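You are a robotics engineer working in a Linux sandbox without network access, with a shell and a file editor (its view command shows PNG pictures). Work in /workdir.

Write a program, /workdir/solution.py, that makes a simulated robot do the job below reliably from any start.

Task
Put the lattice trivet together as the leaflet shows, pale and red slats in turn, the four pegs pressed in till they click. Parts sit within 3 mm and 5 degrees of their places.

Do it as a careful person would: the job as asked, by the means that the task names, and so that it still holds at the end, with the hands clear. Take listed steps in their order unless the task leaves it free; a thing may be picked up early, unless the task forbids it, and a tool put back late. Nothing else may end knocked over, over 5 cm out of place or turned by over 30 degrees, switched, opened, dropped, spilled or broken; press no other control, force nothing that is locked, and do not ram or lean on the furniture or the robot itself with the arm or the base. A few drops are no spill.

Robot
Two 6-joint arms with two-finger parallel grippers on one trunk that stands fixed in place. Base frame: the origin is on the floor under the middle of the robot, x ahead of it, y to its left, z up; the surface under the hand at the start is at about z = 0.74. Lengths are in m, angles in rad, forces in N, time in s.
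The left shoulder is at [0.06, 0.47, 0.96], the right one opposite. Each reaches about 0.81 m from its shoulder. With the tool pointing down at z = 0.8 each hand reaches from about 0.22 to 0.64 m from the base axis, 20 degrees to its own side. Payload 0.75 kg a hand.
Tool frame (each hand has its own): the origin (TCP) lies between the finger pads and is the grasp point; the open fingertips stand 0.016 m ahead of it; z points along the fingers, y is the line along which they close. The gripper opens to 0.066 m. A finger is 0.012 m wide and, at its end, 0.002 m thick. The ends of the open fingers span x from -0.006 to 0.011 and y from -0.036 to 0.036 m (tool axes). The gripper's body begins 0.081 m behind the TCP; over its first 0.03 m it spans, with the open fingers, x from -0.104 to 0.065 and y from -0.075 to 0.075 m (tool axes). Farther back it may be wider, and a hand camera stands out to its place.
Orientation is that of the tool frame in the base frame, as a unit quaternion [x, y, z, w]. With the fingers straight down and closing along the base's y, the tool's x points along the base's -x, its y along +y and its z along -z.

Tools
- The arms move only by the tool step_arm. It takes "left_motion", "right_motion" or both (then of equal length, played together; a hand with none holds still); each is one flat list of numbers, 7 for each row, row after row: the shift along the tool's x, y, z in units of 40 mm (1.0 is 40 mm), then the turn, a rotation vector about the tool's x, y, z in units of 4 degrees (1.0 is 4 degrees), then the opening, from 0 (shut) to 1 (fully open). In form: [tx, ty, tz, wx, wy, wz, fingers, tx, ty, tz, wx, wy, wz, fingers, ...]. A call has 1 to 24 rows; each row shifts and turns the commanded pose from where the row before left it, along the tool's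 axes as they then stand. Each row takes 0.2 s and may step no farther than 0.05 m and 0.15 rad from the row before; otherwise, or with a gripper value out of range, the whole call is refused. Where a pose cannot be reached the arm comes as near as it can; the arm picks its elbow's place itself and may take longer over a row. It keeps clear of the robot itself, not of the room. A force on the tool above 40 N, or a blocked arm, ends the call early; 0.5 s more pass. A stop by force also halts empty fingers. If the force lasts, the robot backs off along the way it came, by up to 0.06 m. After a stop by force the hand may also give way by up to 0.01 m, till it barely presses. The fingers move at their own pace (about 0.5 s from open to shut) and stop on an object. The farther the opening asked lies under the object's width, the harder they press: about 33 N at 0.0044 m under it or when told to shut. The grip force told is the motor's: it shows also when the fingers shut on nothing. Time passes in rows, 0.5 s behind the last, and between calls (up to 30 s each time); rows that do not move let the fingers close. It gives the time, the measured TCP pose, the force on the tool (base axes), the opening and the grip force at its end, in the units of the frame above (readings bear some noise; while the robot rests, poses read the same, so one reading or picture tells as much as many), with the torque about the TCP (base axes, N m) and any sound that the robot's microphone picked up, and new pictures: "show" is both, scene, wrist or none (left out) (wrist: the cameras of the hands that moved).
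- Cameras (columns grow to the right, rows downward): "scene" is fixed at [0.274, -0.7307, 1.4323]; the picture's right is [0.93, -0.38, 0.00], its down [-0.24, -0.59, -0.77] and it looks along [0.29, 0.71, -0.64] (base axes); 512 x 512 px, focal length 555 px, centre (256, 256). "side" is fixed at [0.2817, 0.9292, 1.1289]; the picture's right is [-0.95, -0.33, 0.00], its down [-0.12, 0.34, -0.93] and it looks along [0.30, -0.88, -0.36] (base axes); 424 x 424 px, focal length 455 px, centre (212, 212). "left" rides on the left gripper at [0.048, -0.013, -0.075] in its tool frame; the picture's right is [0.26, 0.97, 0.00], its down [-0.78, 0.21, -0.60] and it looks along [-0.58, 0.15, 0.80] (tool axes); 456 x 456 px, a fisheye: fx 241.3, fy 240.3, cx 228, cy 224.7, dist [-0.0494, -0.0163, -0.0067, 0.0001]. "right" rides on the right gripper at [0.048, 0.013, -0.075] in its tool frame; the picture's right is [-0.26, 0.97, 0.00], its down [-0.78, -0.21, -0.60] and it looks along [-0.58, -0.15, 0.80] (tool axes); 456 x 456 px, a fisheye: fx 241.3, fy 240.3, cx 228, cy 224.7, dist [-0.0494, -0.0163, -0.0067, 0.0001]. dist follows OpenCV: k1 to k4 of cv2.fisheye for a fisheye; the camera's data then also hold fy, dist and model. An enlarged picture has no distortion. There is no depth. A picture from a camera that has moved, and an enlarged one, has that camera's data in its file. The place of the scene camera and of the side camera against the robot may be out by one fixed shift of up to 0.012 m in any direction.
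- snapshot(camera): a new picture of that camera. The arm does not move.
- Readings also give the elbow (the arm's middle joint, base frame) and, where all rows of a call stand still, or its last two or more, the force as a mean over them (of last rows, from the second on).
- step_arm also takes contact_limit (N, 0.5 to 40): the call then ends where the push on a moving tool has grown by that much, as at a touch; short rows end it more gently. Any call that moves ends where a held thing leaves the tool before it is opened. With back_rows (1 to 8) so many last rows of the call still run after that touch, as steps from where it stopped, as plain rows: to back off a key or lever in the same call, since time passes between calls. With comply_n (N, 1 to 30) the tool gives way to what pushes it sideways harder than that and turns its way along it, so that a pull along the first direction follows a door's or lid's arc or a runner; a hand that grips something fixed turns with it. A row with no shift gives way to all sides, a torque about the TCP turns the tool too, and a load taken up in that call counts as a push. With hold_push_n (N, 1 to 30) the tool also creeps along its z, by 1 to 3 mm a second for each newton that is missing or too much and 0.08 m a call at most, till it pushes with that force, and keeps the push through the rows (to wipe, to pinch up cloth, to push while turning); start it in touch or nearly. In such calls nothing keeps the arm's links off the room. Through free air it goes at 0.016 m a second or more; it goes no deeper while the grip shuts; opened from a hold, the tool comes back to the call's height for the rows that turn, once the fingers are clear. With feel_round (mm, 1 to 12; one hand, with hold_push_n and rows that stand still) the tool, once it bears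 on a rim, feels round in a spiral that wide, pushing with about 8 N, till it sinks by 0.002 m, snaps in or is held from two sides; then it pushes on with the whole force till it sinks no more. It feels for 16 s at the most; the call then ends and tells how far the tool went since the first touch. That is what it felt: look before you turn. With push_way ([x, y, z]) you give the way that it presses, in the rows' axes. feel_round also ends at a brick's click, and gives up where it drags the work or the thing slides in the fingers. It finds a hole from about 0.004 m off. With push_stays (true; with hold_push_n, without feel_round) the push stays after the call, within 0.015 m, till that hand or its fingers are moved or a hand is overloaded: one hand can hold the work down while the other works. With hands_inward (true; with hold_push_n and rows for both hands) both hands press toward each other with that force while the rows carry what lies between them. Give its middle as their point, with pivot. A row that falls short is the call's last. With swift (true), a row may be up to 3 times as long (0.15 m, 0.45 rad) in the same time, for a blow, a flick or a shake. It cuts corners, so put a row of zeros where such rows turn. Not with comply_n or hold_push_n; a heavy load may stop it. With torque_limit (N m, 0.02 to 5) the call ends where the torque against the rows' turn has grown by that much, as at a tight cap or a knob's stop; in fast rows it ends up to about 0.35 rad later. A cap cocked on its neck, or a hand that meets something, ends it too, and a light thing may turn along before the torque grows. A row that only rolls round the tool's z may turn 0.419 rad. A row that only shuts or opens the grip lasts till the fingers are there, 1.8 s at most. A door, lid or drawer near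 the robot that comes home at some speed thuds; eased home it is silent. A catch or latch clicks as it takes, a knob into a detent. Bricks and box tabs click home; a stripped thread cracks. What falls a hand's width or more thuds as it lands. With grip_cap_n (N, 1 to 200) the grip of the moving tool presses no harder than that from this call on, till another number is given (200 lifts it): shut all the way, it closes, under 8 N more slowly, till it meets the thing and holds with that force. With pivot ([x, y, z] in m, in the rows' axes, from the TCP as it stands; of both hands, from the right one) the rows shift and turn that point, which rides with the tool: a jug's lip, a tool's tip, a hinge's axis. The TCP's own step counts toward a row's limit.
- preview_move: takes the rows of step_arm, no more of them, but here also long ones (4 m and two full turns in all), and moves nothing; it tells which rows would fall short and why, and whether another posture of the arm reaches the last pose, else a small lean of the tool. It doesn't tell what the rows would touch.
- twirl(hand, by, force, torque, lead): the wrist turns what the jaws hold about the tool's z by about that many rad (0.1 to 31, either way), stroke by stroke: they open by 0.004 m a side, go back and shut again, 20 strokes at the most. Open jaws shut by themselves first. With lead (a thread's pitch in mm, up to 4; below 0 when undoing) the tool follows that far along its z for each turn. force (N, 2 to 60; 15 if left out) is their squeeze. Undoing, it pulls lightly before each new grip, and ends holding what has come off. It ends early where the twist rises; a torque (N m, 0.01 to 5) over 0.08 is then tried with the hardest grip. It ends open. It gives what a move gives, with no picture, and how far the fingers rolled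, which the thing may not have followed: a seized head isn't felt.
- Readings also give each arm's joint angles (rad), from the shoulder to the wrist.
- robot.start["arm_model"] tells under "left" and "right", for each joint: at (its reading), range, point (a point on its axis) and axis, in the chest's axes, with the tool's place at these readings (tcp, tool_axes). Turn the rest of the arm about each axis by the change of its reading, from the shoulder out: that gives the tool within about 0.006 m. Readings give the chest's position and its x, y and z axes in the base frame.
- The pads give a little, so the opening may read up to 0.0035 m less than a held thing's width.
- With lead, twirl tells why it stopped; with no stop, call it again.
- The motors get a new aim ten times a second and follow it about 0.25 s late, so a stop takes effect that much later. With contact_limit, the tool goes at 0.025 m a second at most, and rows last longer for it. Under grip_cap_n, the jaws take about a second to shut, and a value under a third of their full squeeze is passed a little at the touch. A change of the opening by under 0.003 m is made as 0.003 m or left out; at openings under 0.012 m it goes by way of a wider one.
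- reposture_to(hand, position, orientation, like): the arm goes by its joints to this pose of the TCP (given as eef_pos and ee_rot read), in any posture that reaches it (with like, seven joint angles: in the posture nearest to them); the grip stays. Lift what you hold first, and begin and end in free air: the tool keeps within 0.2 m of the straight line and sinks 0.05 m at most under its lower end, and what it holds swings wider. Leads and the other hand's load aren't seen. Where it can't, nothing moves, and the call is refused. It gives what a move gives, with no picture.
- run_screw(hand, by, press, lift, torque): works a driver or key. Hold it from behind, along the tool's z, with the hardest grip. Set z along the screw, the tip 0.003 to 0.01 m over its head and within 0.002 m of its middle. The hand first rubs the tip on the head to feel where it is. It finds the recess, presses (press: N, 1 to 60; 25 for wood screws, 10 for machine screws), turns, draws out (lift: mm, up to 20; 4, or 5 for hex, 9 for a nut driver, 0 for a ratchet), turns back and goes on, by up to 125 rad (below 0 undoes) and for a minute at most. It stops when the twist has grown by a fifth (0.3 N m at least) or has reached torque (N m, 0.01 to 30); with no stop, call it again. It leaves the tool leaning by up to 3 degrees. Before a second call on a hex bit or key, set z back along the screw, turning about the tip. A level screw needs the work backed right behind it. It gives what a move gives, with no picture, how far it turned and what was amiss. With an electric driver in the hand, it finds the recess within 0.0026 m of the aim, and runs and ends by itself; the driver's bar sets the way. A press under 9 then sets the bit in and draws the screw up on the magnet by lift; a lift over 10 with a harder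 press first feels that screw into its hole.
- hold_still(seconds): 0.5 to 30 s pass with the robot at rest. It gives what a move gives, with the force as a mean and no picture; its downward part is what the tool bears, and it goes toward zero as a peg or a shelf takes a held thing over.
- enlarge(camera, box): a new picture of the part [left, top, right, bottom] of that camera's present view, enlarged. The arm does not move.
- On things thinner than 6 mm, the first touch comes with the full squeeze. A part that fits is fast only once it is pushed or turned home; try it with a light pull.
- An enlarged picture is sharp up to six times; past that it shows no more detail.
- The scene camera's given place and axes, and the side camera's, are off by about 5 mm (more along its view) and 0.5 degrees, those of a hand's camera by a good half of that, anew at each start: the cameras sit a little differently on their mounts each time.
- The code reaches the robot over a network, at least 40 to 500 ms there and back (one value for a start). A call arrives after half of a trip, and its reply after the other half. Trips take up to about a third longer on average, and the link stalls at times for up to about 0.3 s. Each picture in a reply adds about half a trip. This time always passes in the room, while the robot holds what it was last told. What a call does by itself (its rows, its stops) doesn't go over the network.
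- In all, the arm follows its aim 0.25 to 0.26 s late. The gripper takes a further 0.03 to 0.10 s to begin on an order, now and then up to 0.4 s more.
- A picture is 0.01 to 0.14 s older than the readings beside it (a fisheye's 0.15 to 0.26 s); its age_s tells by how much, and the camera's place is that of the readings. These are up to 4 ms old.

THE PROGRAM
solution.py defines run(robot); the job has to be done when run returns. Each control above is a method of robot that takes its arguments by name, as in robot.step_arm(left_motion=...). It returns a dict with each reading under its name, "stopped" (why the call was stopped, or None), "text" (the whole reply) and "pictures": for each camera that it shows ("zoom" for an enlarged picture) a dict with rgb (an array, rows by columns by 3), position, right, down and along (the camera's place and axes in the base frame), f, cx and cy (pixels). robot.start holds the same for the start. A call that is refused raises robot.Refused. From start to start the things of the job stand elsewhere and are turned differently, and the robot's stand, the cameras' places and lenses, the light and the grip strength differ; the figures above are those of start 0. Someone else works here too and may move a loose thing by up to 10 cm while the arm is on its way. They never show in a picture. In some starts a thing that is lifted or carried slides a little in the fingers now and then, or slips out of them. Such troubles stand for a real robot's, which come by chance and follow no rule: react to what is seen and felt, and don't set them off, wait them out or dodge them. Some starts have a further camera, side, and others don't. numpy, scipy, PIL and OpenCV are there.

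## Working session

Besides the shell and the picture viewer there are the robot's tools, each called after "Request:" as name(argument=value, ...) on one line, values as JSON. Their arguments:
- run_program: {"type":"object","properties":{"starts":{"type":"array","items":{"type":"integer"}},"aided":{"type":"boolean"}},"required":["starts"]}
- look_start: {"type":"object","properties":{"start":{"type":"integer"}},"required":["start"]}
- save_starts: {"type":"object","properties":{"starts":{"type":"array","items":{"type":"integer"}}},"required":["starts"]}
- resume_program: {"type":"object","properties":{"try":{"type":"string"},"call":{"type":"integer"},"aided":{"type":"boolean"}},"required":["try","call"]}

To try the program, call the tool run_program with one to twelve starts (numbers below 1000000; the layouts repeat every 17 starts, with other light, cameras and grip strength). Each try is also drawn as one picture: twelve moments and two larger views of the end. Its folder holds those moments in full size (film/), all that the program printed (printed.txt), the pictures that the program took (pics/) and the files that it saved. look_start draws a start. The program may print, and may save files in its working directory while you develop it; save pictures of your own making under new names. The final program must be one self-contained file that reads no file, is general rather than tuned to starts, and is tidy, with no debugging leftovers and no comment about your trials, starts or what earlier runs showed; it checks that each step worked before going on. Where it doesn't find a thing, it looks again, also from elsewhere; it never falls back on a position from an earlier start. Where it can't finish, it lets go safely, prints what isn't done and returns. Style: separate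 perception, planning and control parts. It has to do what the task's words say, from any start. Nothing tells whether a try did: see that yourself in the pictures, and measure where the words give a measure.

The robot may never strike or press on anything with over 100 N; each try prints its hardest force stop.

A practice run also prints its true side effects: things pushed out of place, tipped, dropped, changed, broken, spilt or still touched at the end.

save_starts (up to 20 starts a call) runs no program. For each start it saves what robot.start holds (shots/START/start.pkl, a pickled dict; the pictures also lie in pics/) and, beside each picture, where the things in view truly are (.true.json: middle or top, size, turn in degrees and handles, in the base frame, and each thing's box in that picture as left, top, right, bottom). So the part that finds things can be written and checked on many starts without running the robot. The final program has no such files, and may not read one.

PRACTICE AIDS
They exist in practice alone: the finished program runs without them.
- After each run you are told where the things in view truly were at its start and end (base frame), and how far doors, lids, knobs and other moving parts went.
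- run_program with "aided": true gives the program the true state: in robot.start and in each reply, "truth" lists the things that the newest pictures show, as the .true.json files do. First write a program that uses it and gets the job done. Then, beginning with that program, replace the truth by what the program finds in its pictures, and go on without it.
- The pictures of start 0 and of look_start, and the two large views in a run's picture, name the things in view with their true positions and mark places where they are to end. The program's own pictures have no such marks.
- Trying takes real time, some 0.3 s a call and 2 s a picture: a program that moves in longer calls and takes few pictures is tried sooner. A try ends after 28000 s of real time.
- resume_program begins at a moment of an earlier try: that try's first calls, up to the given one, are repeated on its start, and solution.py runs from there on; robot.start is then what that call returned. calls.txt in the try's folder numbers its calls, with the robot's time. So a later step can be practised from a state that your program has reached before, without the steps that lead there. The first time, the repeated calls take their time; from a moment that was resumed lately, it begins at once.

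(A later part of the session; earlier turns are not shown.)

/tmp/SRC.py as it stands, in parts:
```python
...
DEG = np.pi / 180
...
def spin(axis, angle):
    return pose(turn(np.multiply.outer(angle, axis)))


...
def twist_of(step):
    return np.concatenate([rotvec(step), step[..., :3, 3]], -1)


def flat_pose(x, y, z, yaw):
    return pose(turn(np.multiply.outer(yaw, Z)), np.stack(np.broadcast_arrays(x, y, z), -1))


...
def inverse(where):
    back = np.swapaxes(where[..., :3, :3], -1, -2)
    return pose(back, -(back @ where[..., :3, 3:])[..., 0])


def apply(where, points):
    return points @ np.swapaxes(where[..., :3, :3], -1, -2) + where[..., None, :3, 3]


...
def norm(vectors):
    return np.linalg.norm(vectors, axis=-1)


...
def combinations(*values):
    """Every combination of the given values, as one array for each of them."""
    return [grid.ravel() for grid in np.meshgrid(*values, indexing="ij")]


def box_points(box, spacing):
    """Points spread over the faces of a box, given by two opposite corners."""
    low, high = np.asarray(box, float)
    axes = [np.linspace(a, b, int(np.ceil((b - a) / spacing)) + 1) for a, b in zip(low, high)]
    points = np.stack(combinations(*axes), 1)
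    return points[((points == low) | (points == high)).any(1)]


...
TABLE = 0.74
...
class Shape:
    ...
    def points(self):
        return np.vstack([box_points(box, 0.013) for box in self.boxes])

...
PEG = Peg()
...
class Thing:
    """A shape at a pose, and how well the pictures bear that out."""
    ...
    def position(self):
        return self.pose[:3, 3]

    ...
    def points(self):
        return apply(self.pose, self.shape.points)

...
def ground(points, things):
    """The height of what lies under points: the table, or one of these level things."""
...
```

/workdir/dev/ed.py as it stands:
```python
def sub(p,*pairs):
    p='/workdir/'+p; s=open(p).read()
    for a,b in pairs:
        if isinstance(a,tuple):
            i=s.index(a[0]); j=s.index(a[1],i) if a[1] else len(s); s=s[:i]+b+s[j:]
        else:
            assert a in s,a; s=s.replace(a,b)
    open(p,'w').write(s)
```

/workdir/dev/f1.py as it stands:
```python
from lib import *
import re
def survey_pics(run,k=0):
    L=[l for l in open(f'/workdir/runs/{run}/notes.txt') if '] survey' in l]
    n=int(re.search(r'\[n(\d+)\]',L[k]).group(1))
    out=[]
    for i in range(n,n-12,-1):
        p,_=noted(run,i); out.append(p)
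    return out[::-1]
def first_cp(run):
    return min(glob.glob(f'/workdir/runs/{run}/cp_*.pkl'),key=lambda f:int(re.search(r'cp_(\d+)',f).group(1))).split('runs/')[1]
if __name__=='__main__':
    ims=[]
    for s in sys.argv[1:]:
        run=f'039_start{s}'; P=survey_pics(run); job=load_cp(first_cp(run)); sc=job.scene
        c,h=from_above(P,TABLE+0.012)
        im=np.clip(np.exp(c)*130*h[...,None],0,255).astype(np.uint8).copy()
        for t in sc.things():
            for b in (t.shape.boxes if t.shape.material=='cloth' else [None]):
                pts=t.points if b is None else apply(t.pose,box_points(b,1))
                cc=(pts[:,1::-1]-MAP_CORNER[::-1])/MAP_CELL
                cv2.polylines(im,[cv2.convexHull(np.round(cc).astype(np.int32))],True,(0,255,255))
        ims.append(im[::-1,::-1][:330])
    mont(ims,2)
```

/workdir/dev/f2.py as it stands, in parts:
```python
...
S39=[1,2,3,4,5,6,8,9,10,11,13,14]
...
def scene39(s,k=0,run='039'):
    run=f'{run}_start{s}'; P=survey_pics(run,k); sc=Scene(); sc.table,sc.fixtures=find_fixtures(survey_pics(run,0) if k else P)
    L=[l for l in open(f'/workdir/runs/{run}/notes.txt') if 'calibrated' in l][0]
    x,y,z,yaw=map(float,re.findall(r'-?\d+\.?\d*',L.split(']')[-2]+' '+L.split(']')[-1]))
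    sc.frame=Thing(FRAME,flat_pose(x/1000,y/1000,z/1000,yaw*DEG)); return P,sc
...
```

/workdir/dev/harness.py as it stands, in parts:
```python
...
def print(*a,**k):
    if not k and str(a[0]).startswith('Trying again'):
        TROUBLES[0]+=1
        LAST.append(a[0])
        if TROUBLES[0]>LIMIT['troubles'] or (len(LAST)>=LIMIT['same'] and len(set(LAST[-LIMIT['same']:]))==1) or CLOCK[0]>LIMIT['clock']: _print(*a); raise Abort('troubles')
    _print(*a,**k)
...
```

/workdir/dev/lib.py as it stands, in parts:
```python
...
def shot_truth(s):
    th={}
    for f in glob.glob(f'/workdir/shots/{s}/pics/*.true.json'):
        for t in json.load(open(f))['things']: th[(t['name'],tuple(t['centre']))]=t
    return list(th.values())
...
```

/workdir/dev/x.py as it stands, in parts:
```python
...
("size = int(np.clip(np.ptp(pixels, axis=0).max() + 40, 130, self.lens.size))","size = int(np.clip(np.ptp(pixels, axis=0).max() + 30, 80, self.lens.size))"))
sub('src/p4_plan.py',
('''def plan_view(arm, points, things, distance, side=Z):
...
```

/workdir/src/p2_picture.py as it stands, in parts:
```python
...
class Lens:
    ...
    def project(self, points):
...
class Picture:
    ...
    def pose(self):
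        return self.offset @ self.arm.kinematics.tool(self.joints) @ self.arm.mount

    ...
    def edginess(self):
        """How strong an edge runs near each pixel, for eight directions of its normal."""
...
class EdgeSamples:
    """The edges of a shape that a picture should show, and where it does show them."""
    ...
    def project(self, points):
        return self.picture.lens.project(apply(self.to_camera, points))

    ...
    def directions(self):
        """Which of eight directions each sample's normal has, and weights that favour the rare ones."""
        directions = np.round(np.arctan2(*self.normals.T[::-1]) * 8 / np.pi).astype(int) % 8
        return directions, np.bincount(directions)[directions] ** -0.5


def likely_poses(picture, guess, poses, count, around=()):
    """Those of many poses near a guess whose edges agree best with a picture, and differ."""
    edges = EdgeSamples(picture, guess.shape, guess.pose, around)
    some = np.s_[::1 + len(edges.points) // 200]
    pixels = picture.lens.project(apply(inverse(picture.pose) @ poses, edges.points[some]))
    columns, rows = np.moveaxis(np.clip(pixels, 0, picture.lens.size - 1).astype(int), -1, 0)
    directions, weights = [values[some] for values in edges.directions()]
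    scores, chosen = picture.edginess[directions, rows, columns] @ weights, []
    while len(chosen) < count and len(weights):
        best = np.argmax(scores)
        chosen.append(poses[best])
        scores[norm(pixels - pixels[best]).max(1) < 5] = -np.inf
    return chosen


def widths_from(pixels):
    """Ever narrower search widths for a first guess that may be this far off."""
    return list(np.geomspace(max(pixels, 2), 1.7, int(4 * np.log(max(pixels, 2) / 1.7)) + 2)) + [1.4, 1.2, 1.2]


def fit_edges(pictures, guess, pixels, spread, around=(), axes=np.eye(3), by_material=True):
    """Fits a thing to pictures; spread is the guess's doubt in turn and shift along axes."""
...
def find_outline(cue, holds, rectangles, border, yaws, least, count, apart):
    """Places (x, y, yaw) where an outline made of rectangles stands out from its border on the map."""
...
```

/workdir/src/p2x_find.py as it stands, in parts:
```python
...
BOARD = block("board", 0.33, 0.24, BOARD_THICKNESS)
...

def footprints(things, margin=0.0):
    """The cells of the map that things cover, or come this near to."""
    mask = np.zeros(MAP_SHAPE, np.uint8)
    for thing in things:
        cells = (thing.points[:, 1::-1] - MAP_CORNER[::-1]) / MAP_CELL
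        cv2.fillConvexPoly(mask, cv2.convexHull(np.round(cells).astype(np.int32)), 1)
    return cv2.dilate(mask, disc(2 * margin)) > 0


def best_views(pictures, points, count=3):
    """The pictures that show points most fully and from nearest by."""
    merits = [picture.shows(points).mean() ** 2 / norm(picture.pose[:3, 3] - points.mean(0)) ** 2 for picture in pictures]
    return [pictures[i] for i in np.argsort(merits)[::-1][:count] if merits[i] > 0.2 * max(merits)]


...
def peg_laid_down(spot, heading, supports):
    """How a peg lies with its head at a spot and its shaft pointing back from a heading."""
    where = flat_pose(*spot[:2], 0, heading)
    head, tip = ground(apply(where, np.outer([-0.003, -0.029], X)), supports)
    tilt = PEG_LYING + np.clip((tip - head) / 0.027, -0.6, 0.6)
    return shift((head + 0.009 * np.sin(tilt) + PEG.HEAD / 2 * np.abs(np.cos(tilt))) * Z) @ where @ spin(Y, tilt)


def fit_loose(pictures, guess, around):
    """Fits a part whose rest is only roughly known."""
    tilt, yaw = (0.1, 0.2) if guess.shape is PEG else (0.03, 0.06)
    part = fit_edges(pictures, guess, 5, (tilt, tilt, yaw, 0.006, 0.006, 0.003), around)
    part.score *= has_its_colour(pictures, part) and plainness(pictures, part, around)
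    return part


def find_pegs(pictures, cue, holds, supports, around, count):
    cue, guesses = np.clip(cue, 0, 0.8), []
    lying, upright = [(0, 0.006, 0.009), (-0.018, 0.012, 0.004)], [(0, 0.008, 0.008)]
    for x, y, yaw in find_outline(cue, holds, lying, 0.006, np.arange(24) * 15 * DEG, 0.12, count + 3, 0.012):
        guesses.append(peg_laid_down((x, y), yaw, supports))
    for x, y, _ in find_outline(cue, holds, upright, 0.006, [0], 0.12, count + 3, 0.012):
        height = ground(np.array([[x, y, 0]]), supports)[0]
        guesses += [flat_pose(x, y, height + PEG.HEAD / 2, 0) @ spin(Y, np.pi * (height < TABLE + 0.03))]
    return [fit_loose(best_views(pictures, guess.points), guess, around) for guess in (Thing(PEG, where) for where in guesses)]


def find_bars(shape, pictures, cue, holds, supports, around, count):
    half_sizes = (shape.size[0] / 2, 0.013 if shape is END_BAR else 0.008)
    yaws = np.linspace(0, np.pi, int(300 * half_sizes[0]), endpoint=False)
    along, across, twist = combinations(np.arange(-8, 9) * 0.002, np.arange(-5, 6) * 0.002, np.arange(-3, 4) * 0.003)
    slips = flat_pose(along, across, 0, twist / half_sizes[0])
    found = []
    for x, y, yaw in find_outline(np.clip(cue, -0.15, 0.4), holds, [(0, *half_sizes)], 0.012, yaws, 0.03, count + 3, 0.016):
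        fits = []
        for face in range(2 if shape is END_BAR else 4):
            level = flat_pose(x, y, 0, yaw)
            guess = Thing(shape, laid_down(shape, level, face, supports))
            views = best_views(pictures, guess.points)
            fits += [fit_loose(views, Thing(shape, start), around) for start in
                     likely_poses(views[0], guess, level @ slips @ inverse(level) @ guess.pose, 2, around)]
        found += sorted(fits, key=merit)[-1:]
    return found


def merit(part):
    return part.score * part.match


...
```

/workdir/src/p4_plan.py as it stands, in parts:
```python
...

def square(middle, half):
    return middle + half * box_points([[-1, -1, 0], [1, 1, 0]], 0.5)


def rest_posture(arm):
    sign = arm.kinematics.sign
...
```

View /workdir/pics/m.png

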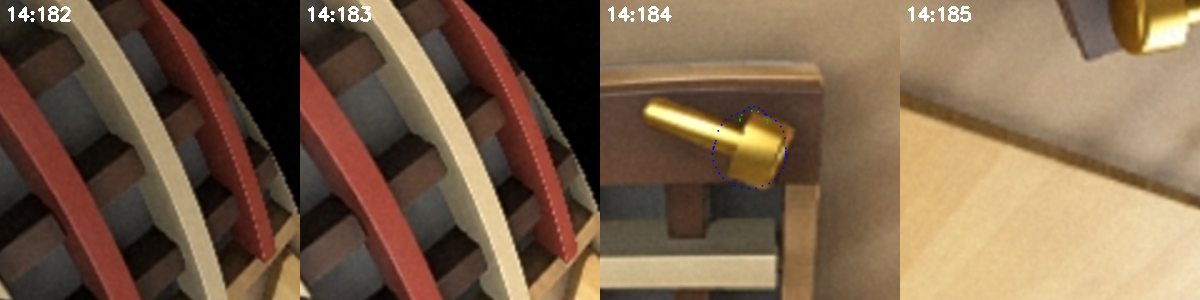

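```bash
cd /workdir/dev; python3 - <<'E'
from ed import sub
sub('src/p2_picture.py',(('def likely_poses(','def widths_from('),'''def agreement(edges, poses):
    """Where edge samples show at each of many poses near their own, and how strong an edge runs there."""
    picture, some = edges.picture, np.s_[::1 + len(edges.points) // 200]
    pixels = picture.lens.project(apply(inverse(picture.pose) @ poses, edges.points[some]))
    columns, rows = np.moveaxis(np.clip(pixels, 0, picture.lens.size - 1).astype(int), -1, 0)
    return pixels, picture.edginess[edges.directions()[0][some], rows, columns], some


def likely_poses(picture, guess, poses, count, around=()):
    """Those of many poses near a guess whose edges agree best with a picture, and differ."""
    edges = EdgeSamples(picture, guess.shape, guess.pose, around)
    pixels, strengths, some = agreement(edges, poses)
    scores, chosen = strengths @ edges.directions()[1][some], []
    while len(chosen) < count and len(edges.points):
        best = np.argmax(scores)
        chosen.append(poses[best])
        scores[norm(pixels - pixels[best]).max(1) < 5] = -np.inf
    return chosen


def best_pose(pictures, guess, poses, around=()):
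    """The one of many poses near a guess at which the most edge shows in all pictures, and how much."""
    scores = np.zeros(len(poses))
    for picture in pictures:
        edges = EdgeSamples(picture, guess.shape, guess.pose, around)
        _, strengths, some = agreement(edges, poses)
        scores += (strengths - 0.1) @ edges.lengths[some] * some.step
    return scores.max(), poses[np.argmax(scores)]


'''))
sub('src/p2x_find.py',(('def find_pegs(','def find_bars('),'''def peg_at(pictures, spot, supports, around):
    """The peg whose head lies near a spot, whichever way it points."""
    height = ground(spot[None], supports)[0]
    rests = [peg_laid_down(spot, heading, supports) for heading in np.arange(24) * 15 * DEG]
    rests.append(flat_pose(*spot[:2], height + PEG.HEAD / 2, 0) @ spin(Y, np.pi * (height < TABLE + 0.03)))
    views = best_views(pictures, square(rests[-1][:3, 3], 0.02))
    slips = flat_pose(*combinations(*[np.arange(-4, 5) * 0.002] * 2), 0, 0)
    starts = sorted((best_pose(views, Thing(PEG, rest), slips @ rest, around) for rest in rests), key=lambda start: -start[0])
    fits = [fit_loose(views, Thing(PEG, start), around) for _, start in starts[:4]]
    for fit, (_, start) in zip(fits, starts):
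        fit.score *= np.exp(-(max(abs(fit.position[2] - start[2, 3]) - 0.004, 0) / 0.006) ** 2)
    return max(fits, key=lambda fit: merit(fit) * fit.evidence)


def find_pegs(pictures, cue, holds, supports, around, count):
    cue, spots = np.clip(cue, 0, 0.8), []
    for outline, yaws in (([(0, 0.008, 0.008)], [0]), ([(0, 0.006, 0.009), (-0.018, 0.012, 0.004)], np.arange(24) * 15 * DEG)):
        for x, y, _ in find_outline(cue, holds, outline, 0.006, yaws, 0.12, count + 3, 0.012):
            if all(norm(spot - (x, y, 0)) > 0.005 for spot in spots):
                spots.append(np.array([x, y, 0]))
    return [peg_at(pictures, spot, supports, around) for spot in spots]


'''),('''def footprints(''','''def square(middle, half):
    return middle + half * box_points([[-1, -1, 0], [1, 1, 0]], 0.5)


def footprints('''))
sub('src/p4_plan.py',('''def square(middle, half):
    return middle + half * box_points([[-1, -1, 0], [1, 1, 0]], 0.5)


''',''))
E
cat > f5.py <<'E'
from f2 import *
def board_truth(s):
    return {('L' if t['centre'][1]>0 else 'R'):t for t in shot_truth(s%17) if 'board' in t['name']}
for s in list(map(int,sys.argv[1:])) or S39:
    P,sc=scene39(s); T=board_truth(s); fr=[t for t in shot_truth(s) if 'frame' in t['name']][0]; off=sc.frame.position[:2]-fr['centre'][:2]; o=[]
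    for b in sc.fixtures[:2]:
        k='L' if b.position[1]>0 else 'R'
        views=best_views(P,b.points,4); x,y,yaw=combinations(np.arange(-10,11)*.003,np.arange(-10,11)*.003,np.arange(-3,4)*.012)
        _,st=best_pose(views,b,b.pose@flat_pose(x,y,0,yaw))
        f=fit_edges(views,Thing(BOARD,st),4,(1e-4,1e-4,.02,.004,.004,1e-5),by_material=False)
        o.append(f"{k} {(twist_of(inverse(b.pose)@f.pose)[[3,4,2]]*1000).round()} m{f.match:.2f}"+(f" err {((b.position[:2]-off-T[k]['centre'][:2])*1000).round()} {((f.position[:2]-off-T[k]['centre'][:2])*1000).round()}" if k in T else ''))
    print(s,' | '.join(o),flush=True)
E
(python3 f5.py 1 2 3 4 5 6 > /tmp/a.txt &  python3 f5.py 8 9 10 11 13 14 > /tmp/b.txt; wait); cat /tmp/a.txt /tmp/b.txt
```

```text
1 R [ 1.  1. 11.] m0.57 err [ 67. -45.] [ 68. -44.] | L [ 0. -1. -2.] m0.49
2 R [ 4. -1.  4.] m0.50 err [-9.  1.] [-5.  1.] | L [ 0. -0. -2.] m0.53
3 R [ 4. -1. -2.] m0.51 | L [-0. -0. -6.] m0.57 err [2. 1.] [2. 1.]
4 R [ 3. -0.  2.] m0.50 err [-1.  2.] [1. 2.] | L [ 1. -1. -1.] m0.32
5 R [ 3. -2.  3.] m0.56 | L [ -1. -25.   2.] m0.50 err [ 4. 25.] [ 3. -1.]
6 L [ 0. -1. -1.] m0.62 err [1. 1.] [1. 1.] | R [4. 0. 4.] m0.57
8 L [-0. -1. -2.] m0.49 err [-2.  1.] [-2.  0.] | R [ 0. -0.  9.] m0.39
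9 R [ 4. -1. -4.] m0.65 | L [ 0.  0. -3.] m0.52 err [-1.  0.] [-0.  0.]
10 L [ 1. -4.  2.] m0.43 err [-7.  3.] [-5. -1.] | R [3. 0. 9.] m0.50
11 R [  3.  -1. -12.] m0.70 | L [ 1. -0. -4.] m0.50 err [1. 1.] [2. 1.]
13 R [ 2. -1.  2.] m0.63 | L [ 2. -1.  1.] m0.37 err [2. 1.] [ 3. -0.]
14 R [ 3. -1. -6.] m0.58 | L [ 0. -1. -4.] m0.52 err [1. 1.] [ 1. -0.]
```

```bash
cd /workdir; ls; wc -l src/*.py; ls dev; cat build.py
```

```text
__pycache__
build.py
dev
lay.py
pics
runs
shots
solution.py
src
start0
   127 src/p0_head.py
   386 src/p1_model.py
   452 src/p2_picture.py
   234 src/p2x_find.py
    83 src/p3_calib.py
   484 src/p4_plan.py
   190 src/p5_arm.py
   403 src/p6_skills.py
   178 src/p7_job.py
  2537 total
a1.py
a10.py
a2.py
a3.py
a4.py
a5.py
a6.py
a7.py
a8.py
a9.py
b1.py
b2.py
b3.py
b4.py
b5.py
c1.py
c2.py
c3.py
c4.py
c5.py
c6.py
c7.py
c8.py
c9.py
cal10.pkl
cam0.py
d1.py
d10.py
d2.py
d3.py
d4.py
d5.py
d6.py
d7.py
d8.py
d9.py
e1.py
e10.py
e2.py
e3.py
e4.py
e5.py
e6.py
e7.py
e8.py
e9.py
ed.py
f1.py
f2.py
f3.py
f4.py
f5.py
fit0.py
fix10.pkl
frames10.pkl
h1.py
h2.py
h3.py
harness.py
kin.py
kin0.py
lay2.py
lib.py
m1.py
m10.py
m2.py
m3.py
m4.py
m5.py
m6.py
m7.py
m8.py
m9.py
mont.py
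nn.py
nv.py
nz.py
p1.py
parts10.pkl
poses4.pkl
r1.py
r2.py
r3.py
r4.py
r5.py
r6.py
r7.py
res.py
res4.pkl
setup.py
st.py
t1.py
t2.py
t3.py
t4.py
t5.py
t6.py
t7.py
truth.py
v1.py
x.py
x0.py
x1.py
x2.py
x_run.py
import sys,glob
parts=sorted(glob.glob('/workdir/src/p*.py'))
def source(): return ''.join(open(f).read() for f in parts)
if __name__=='__main__':
    s=source()
    for f in sys.argv[1:]: s+='\n\n'+open(f).read()
    open('/workdir/solution.py','w').write(s.rstrip('\n')+'\n')
```

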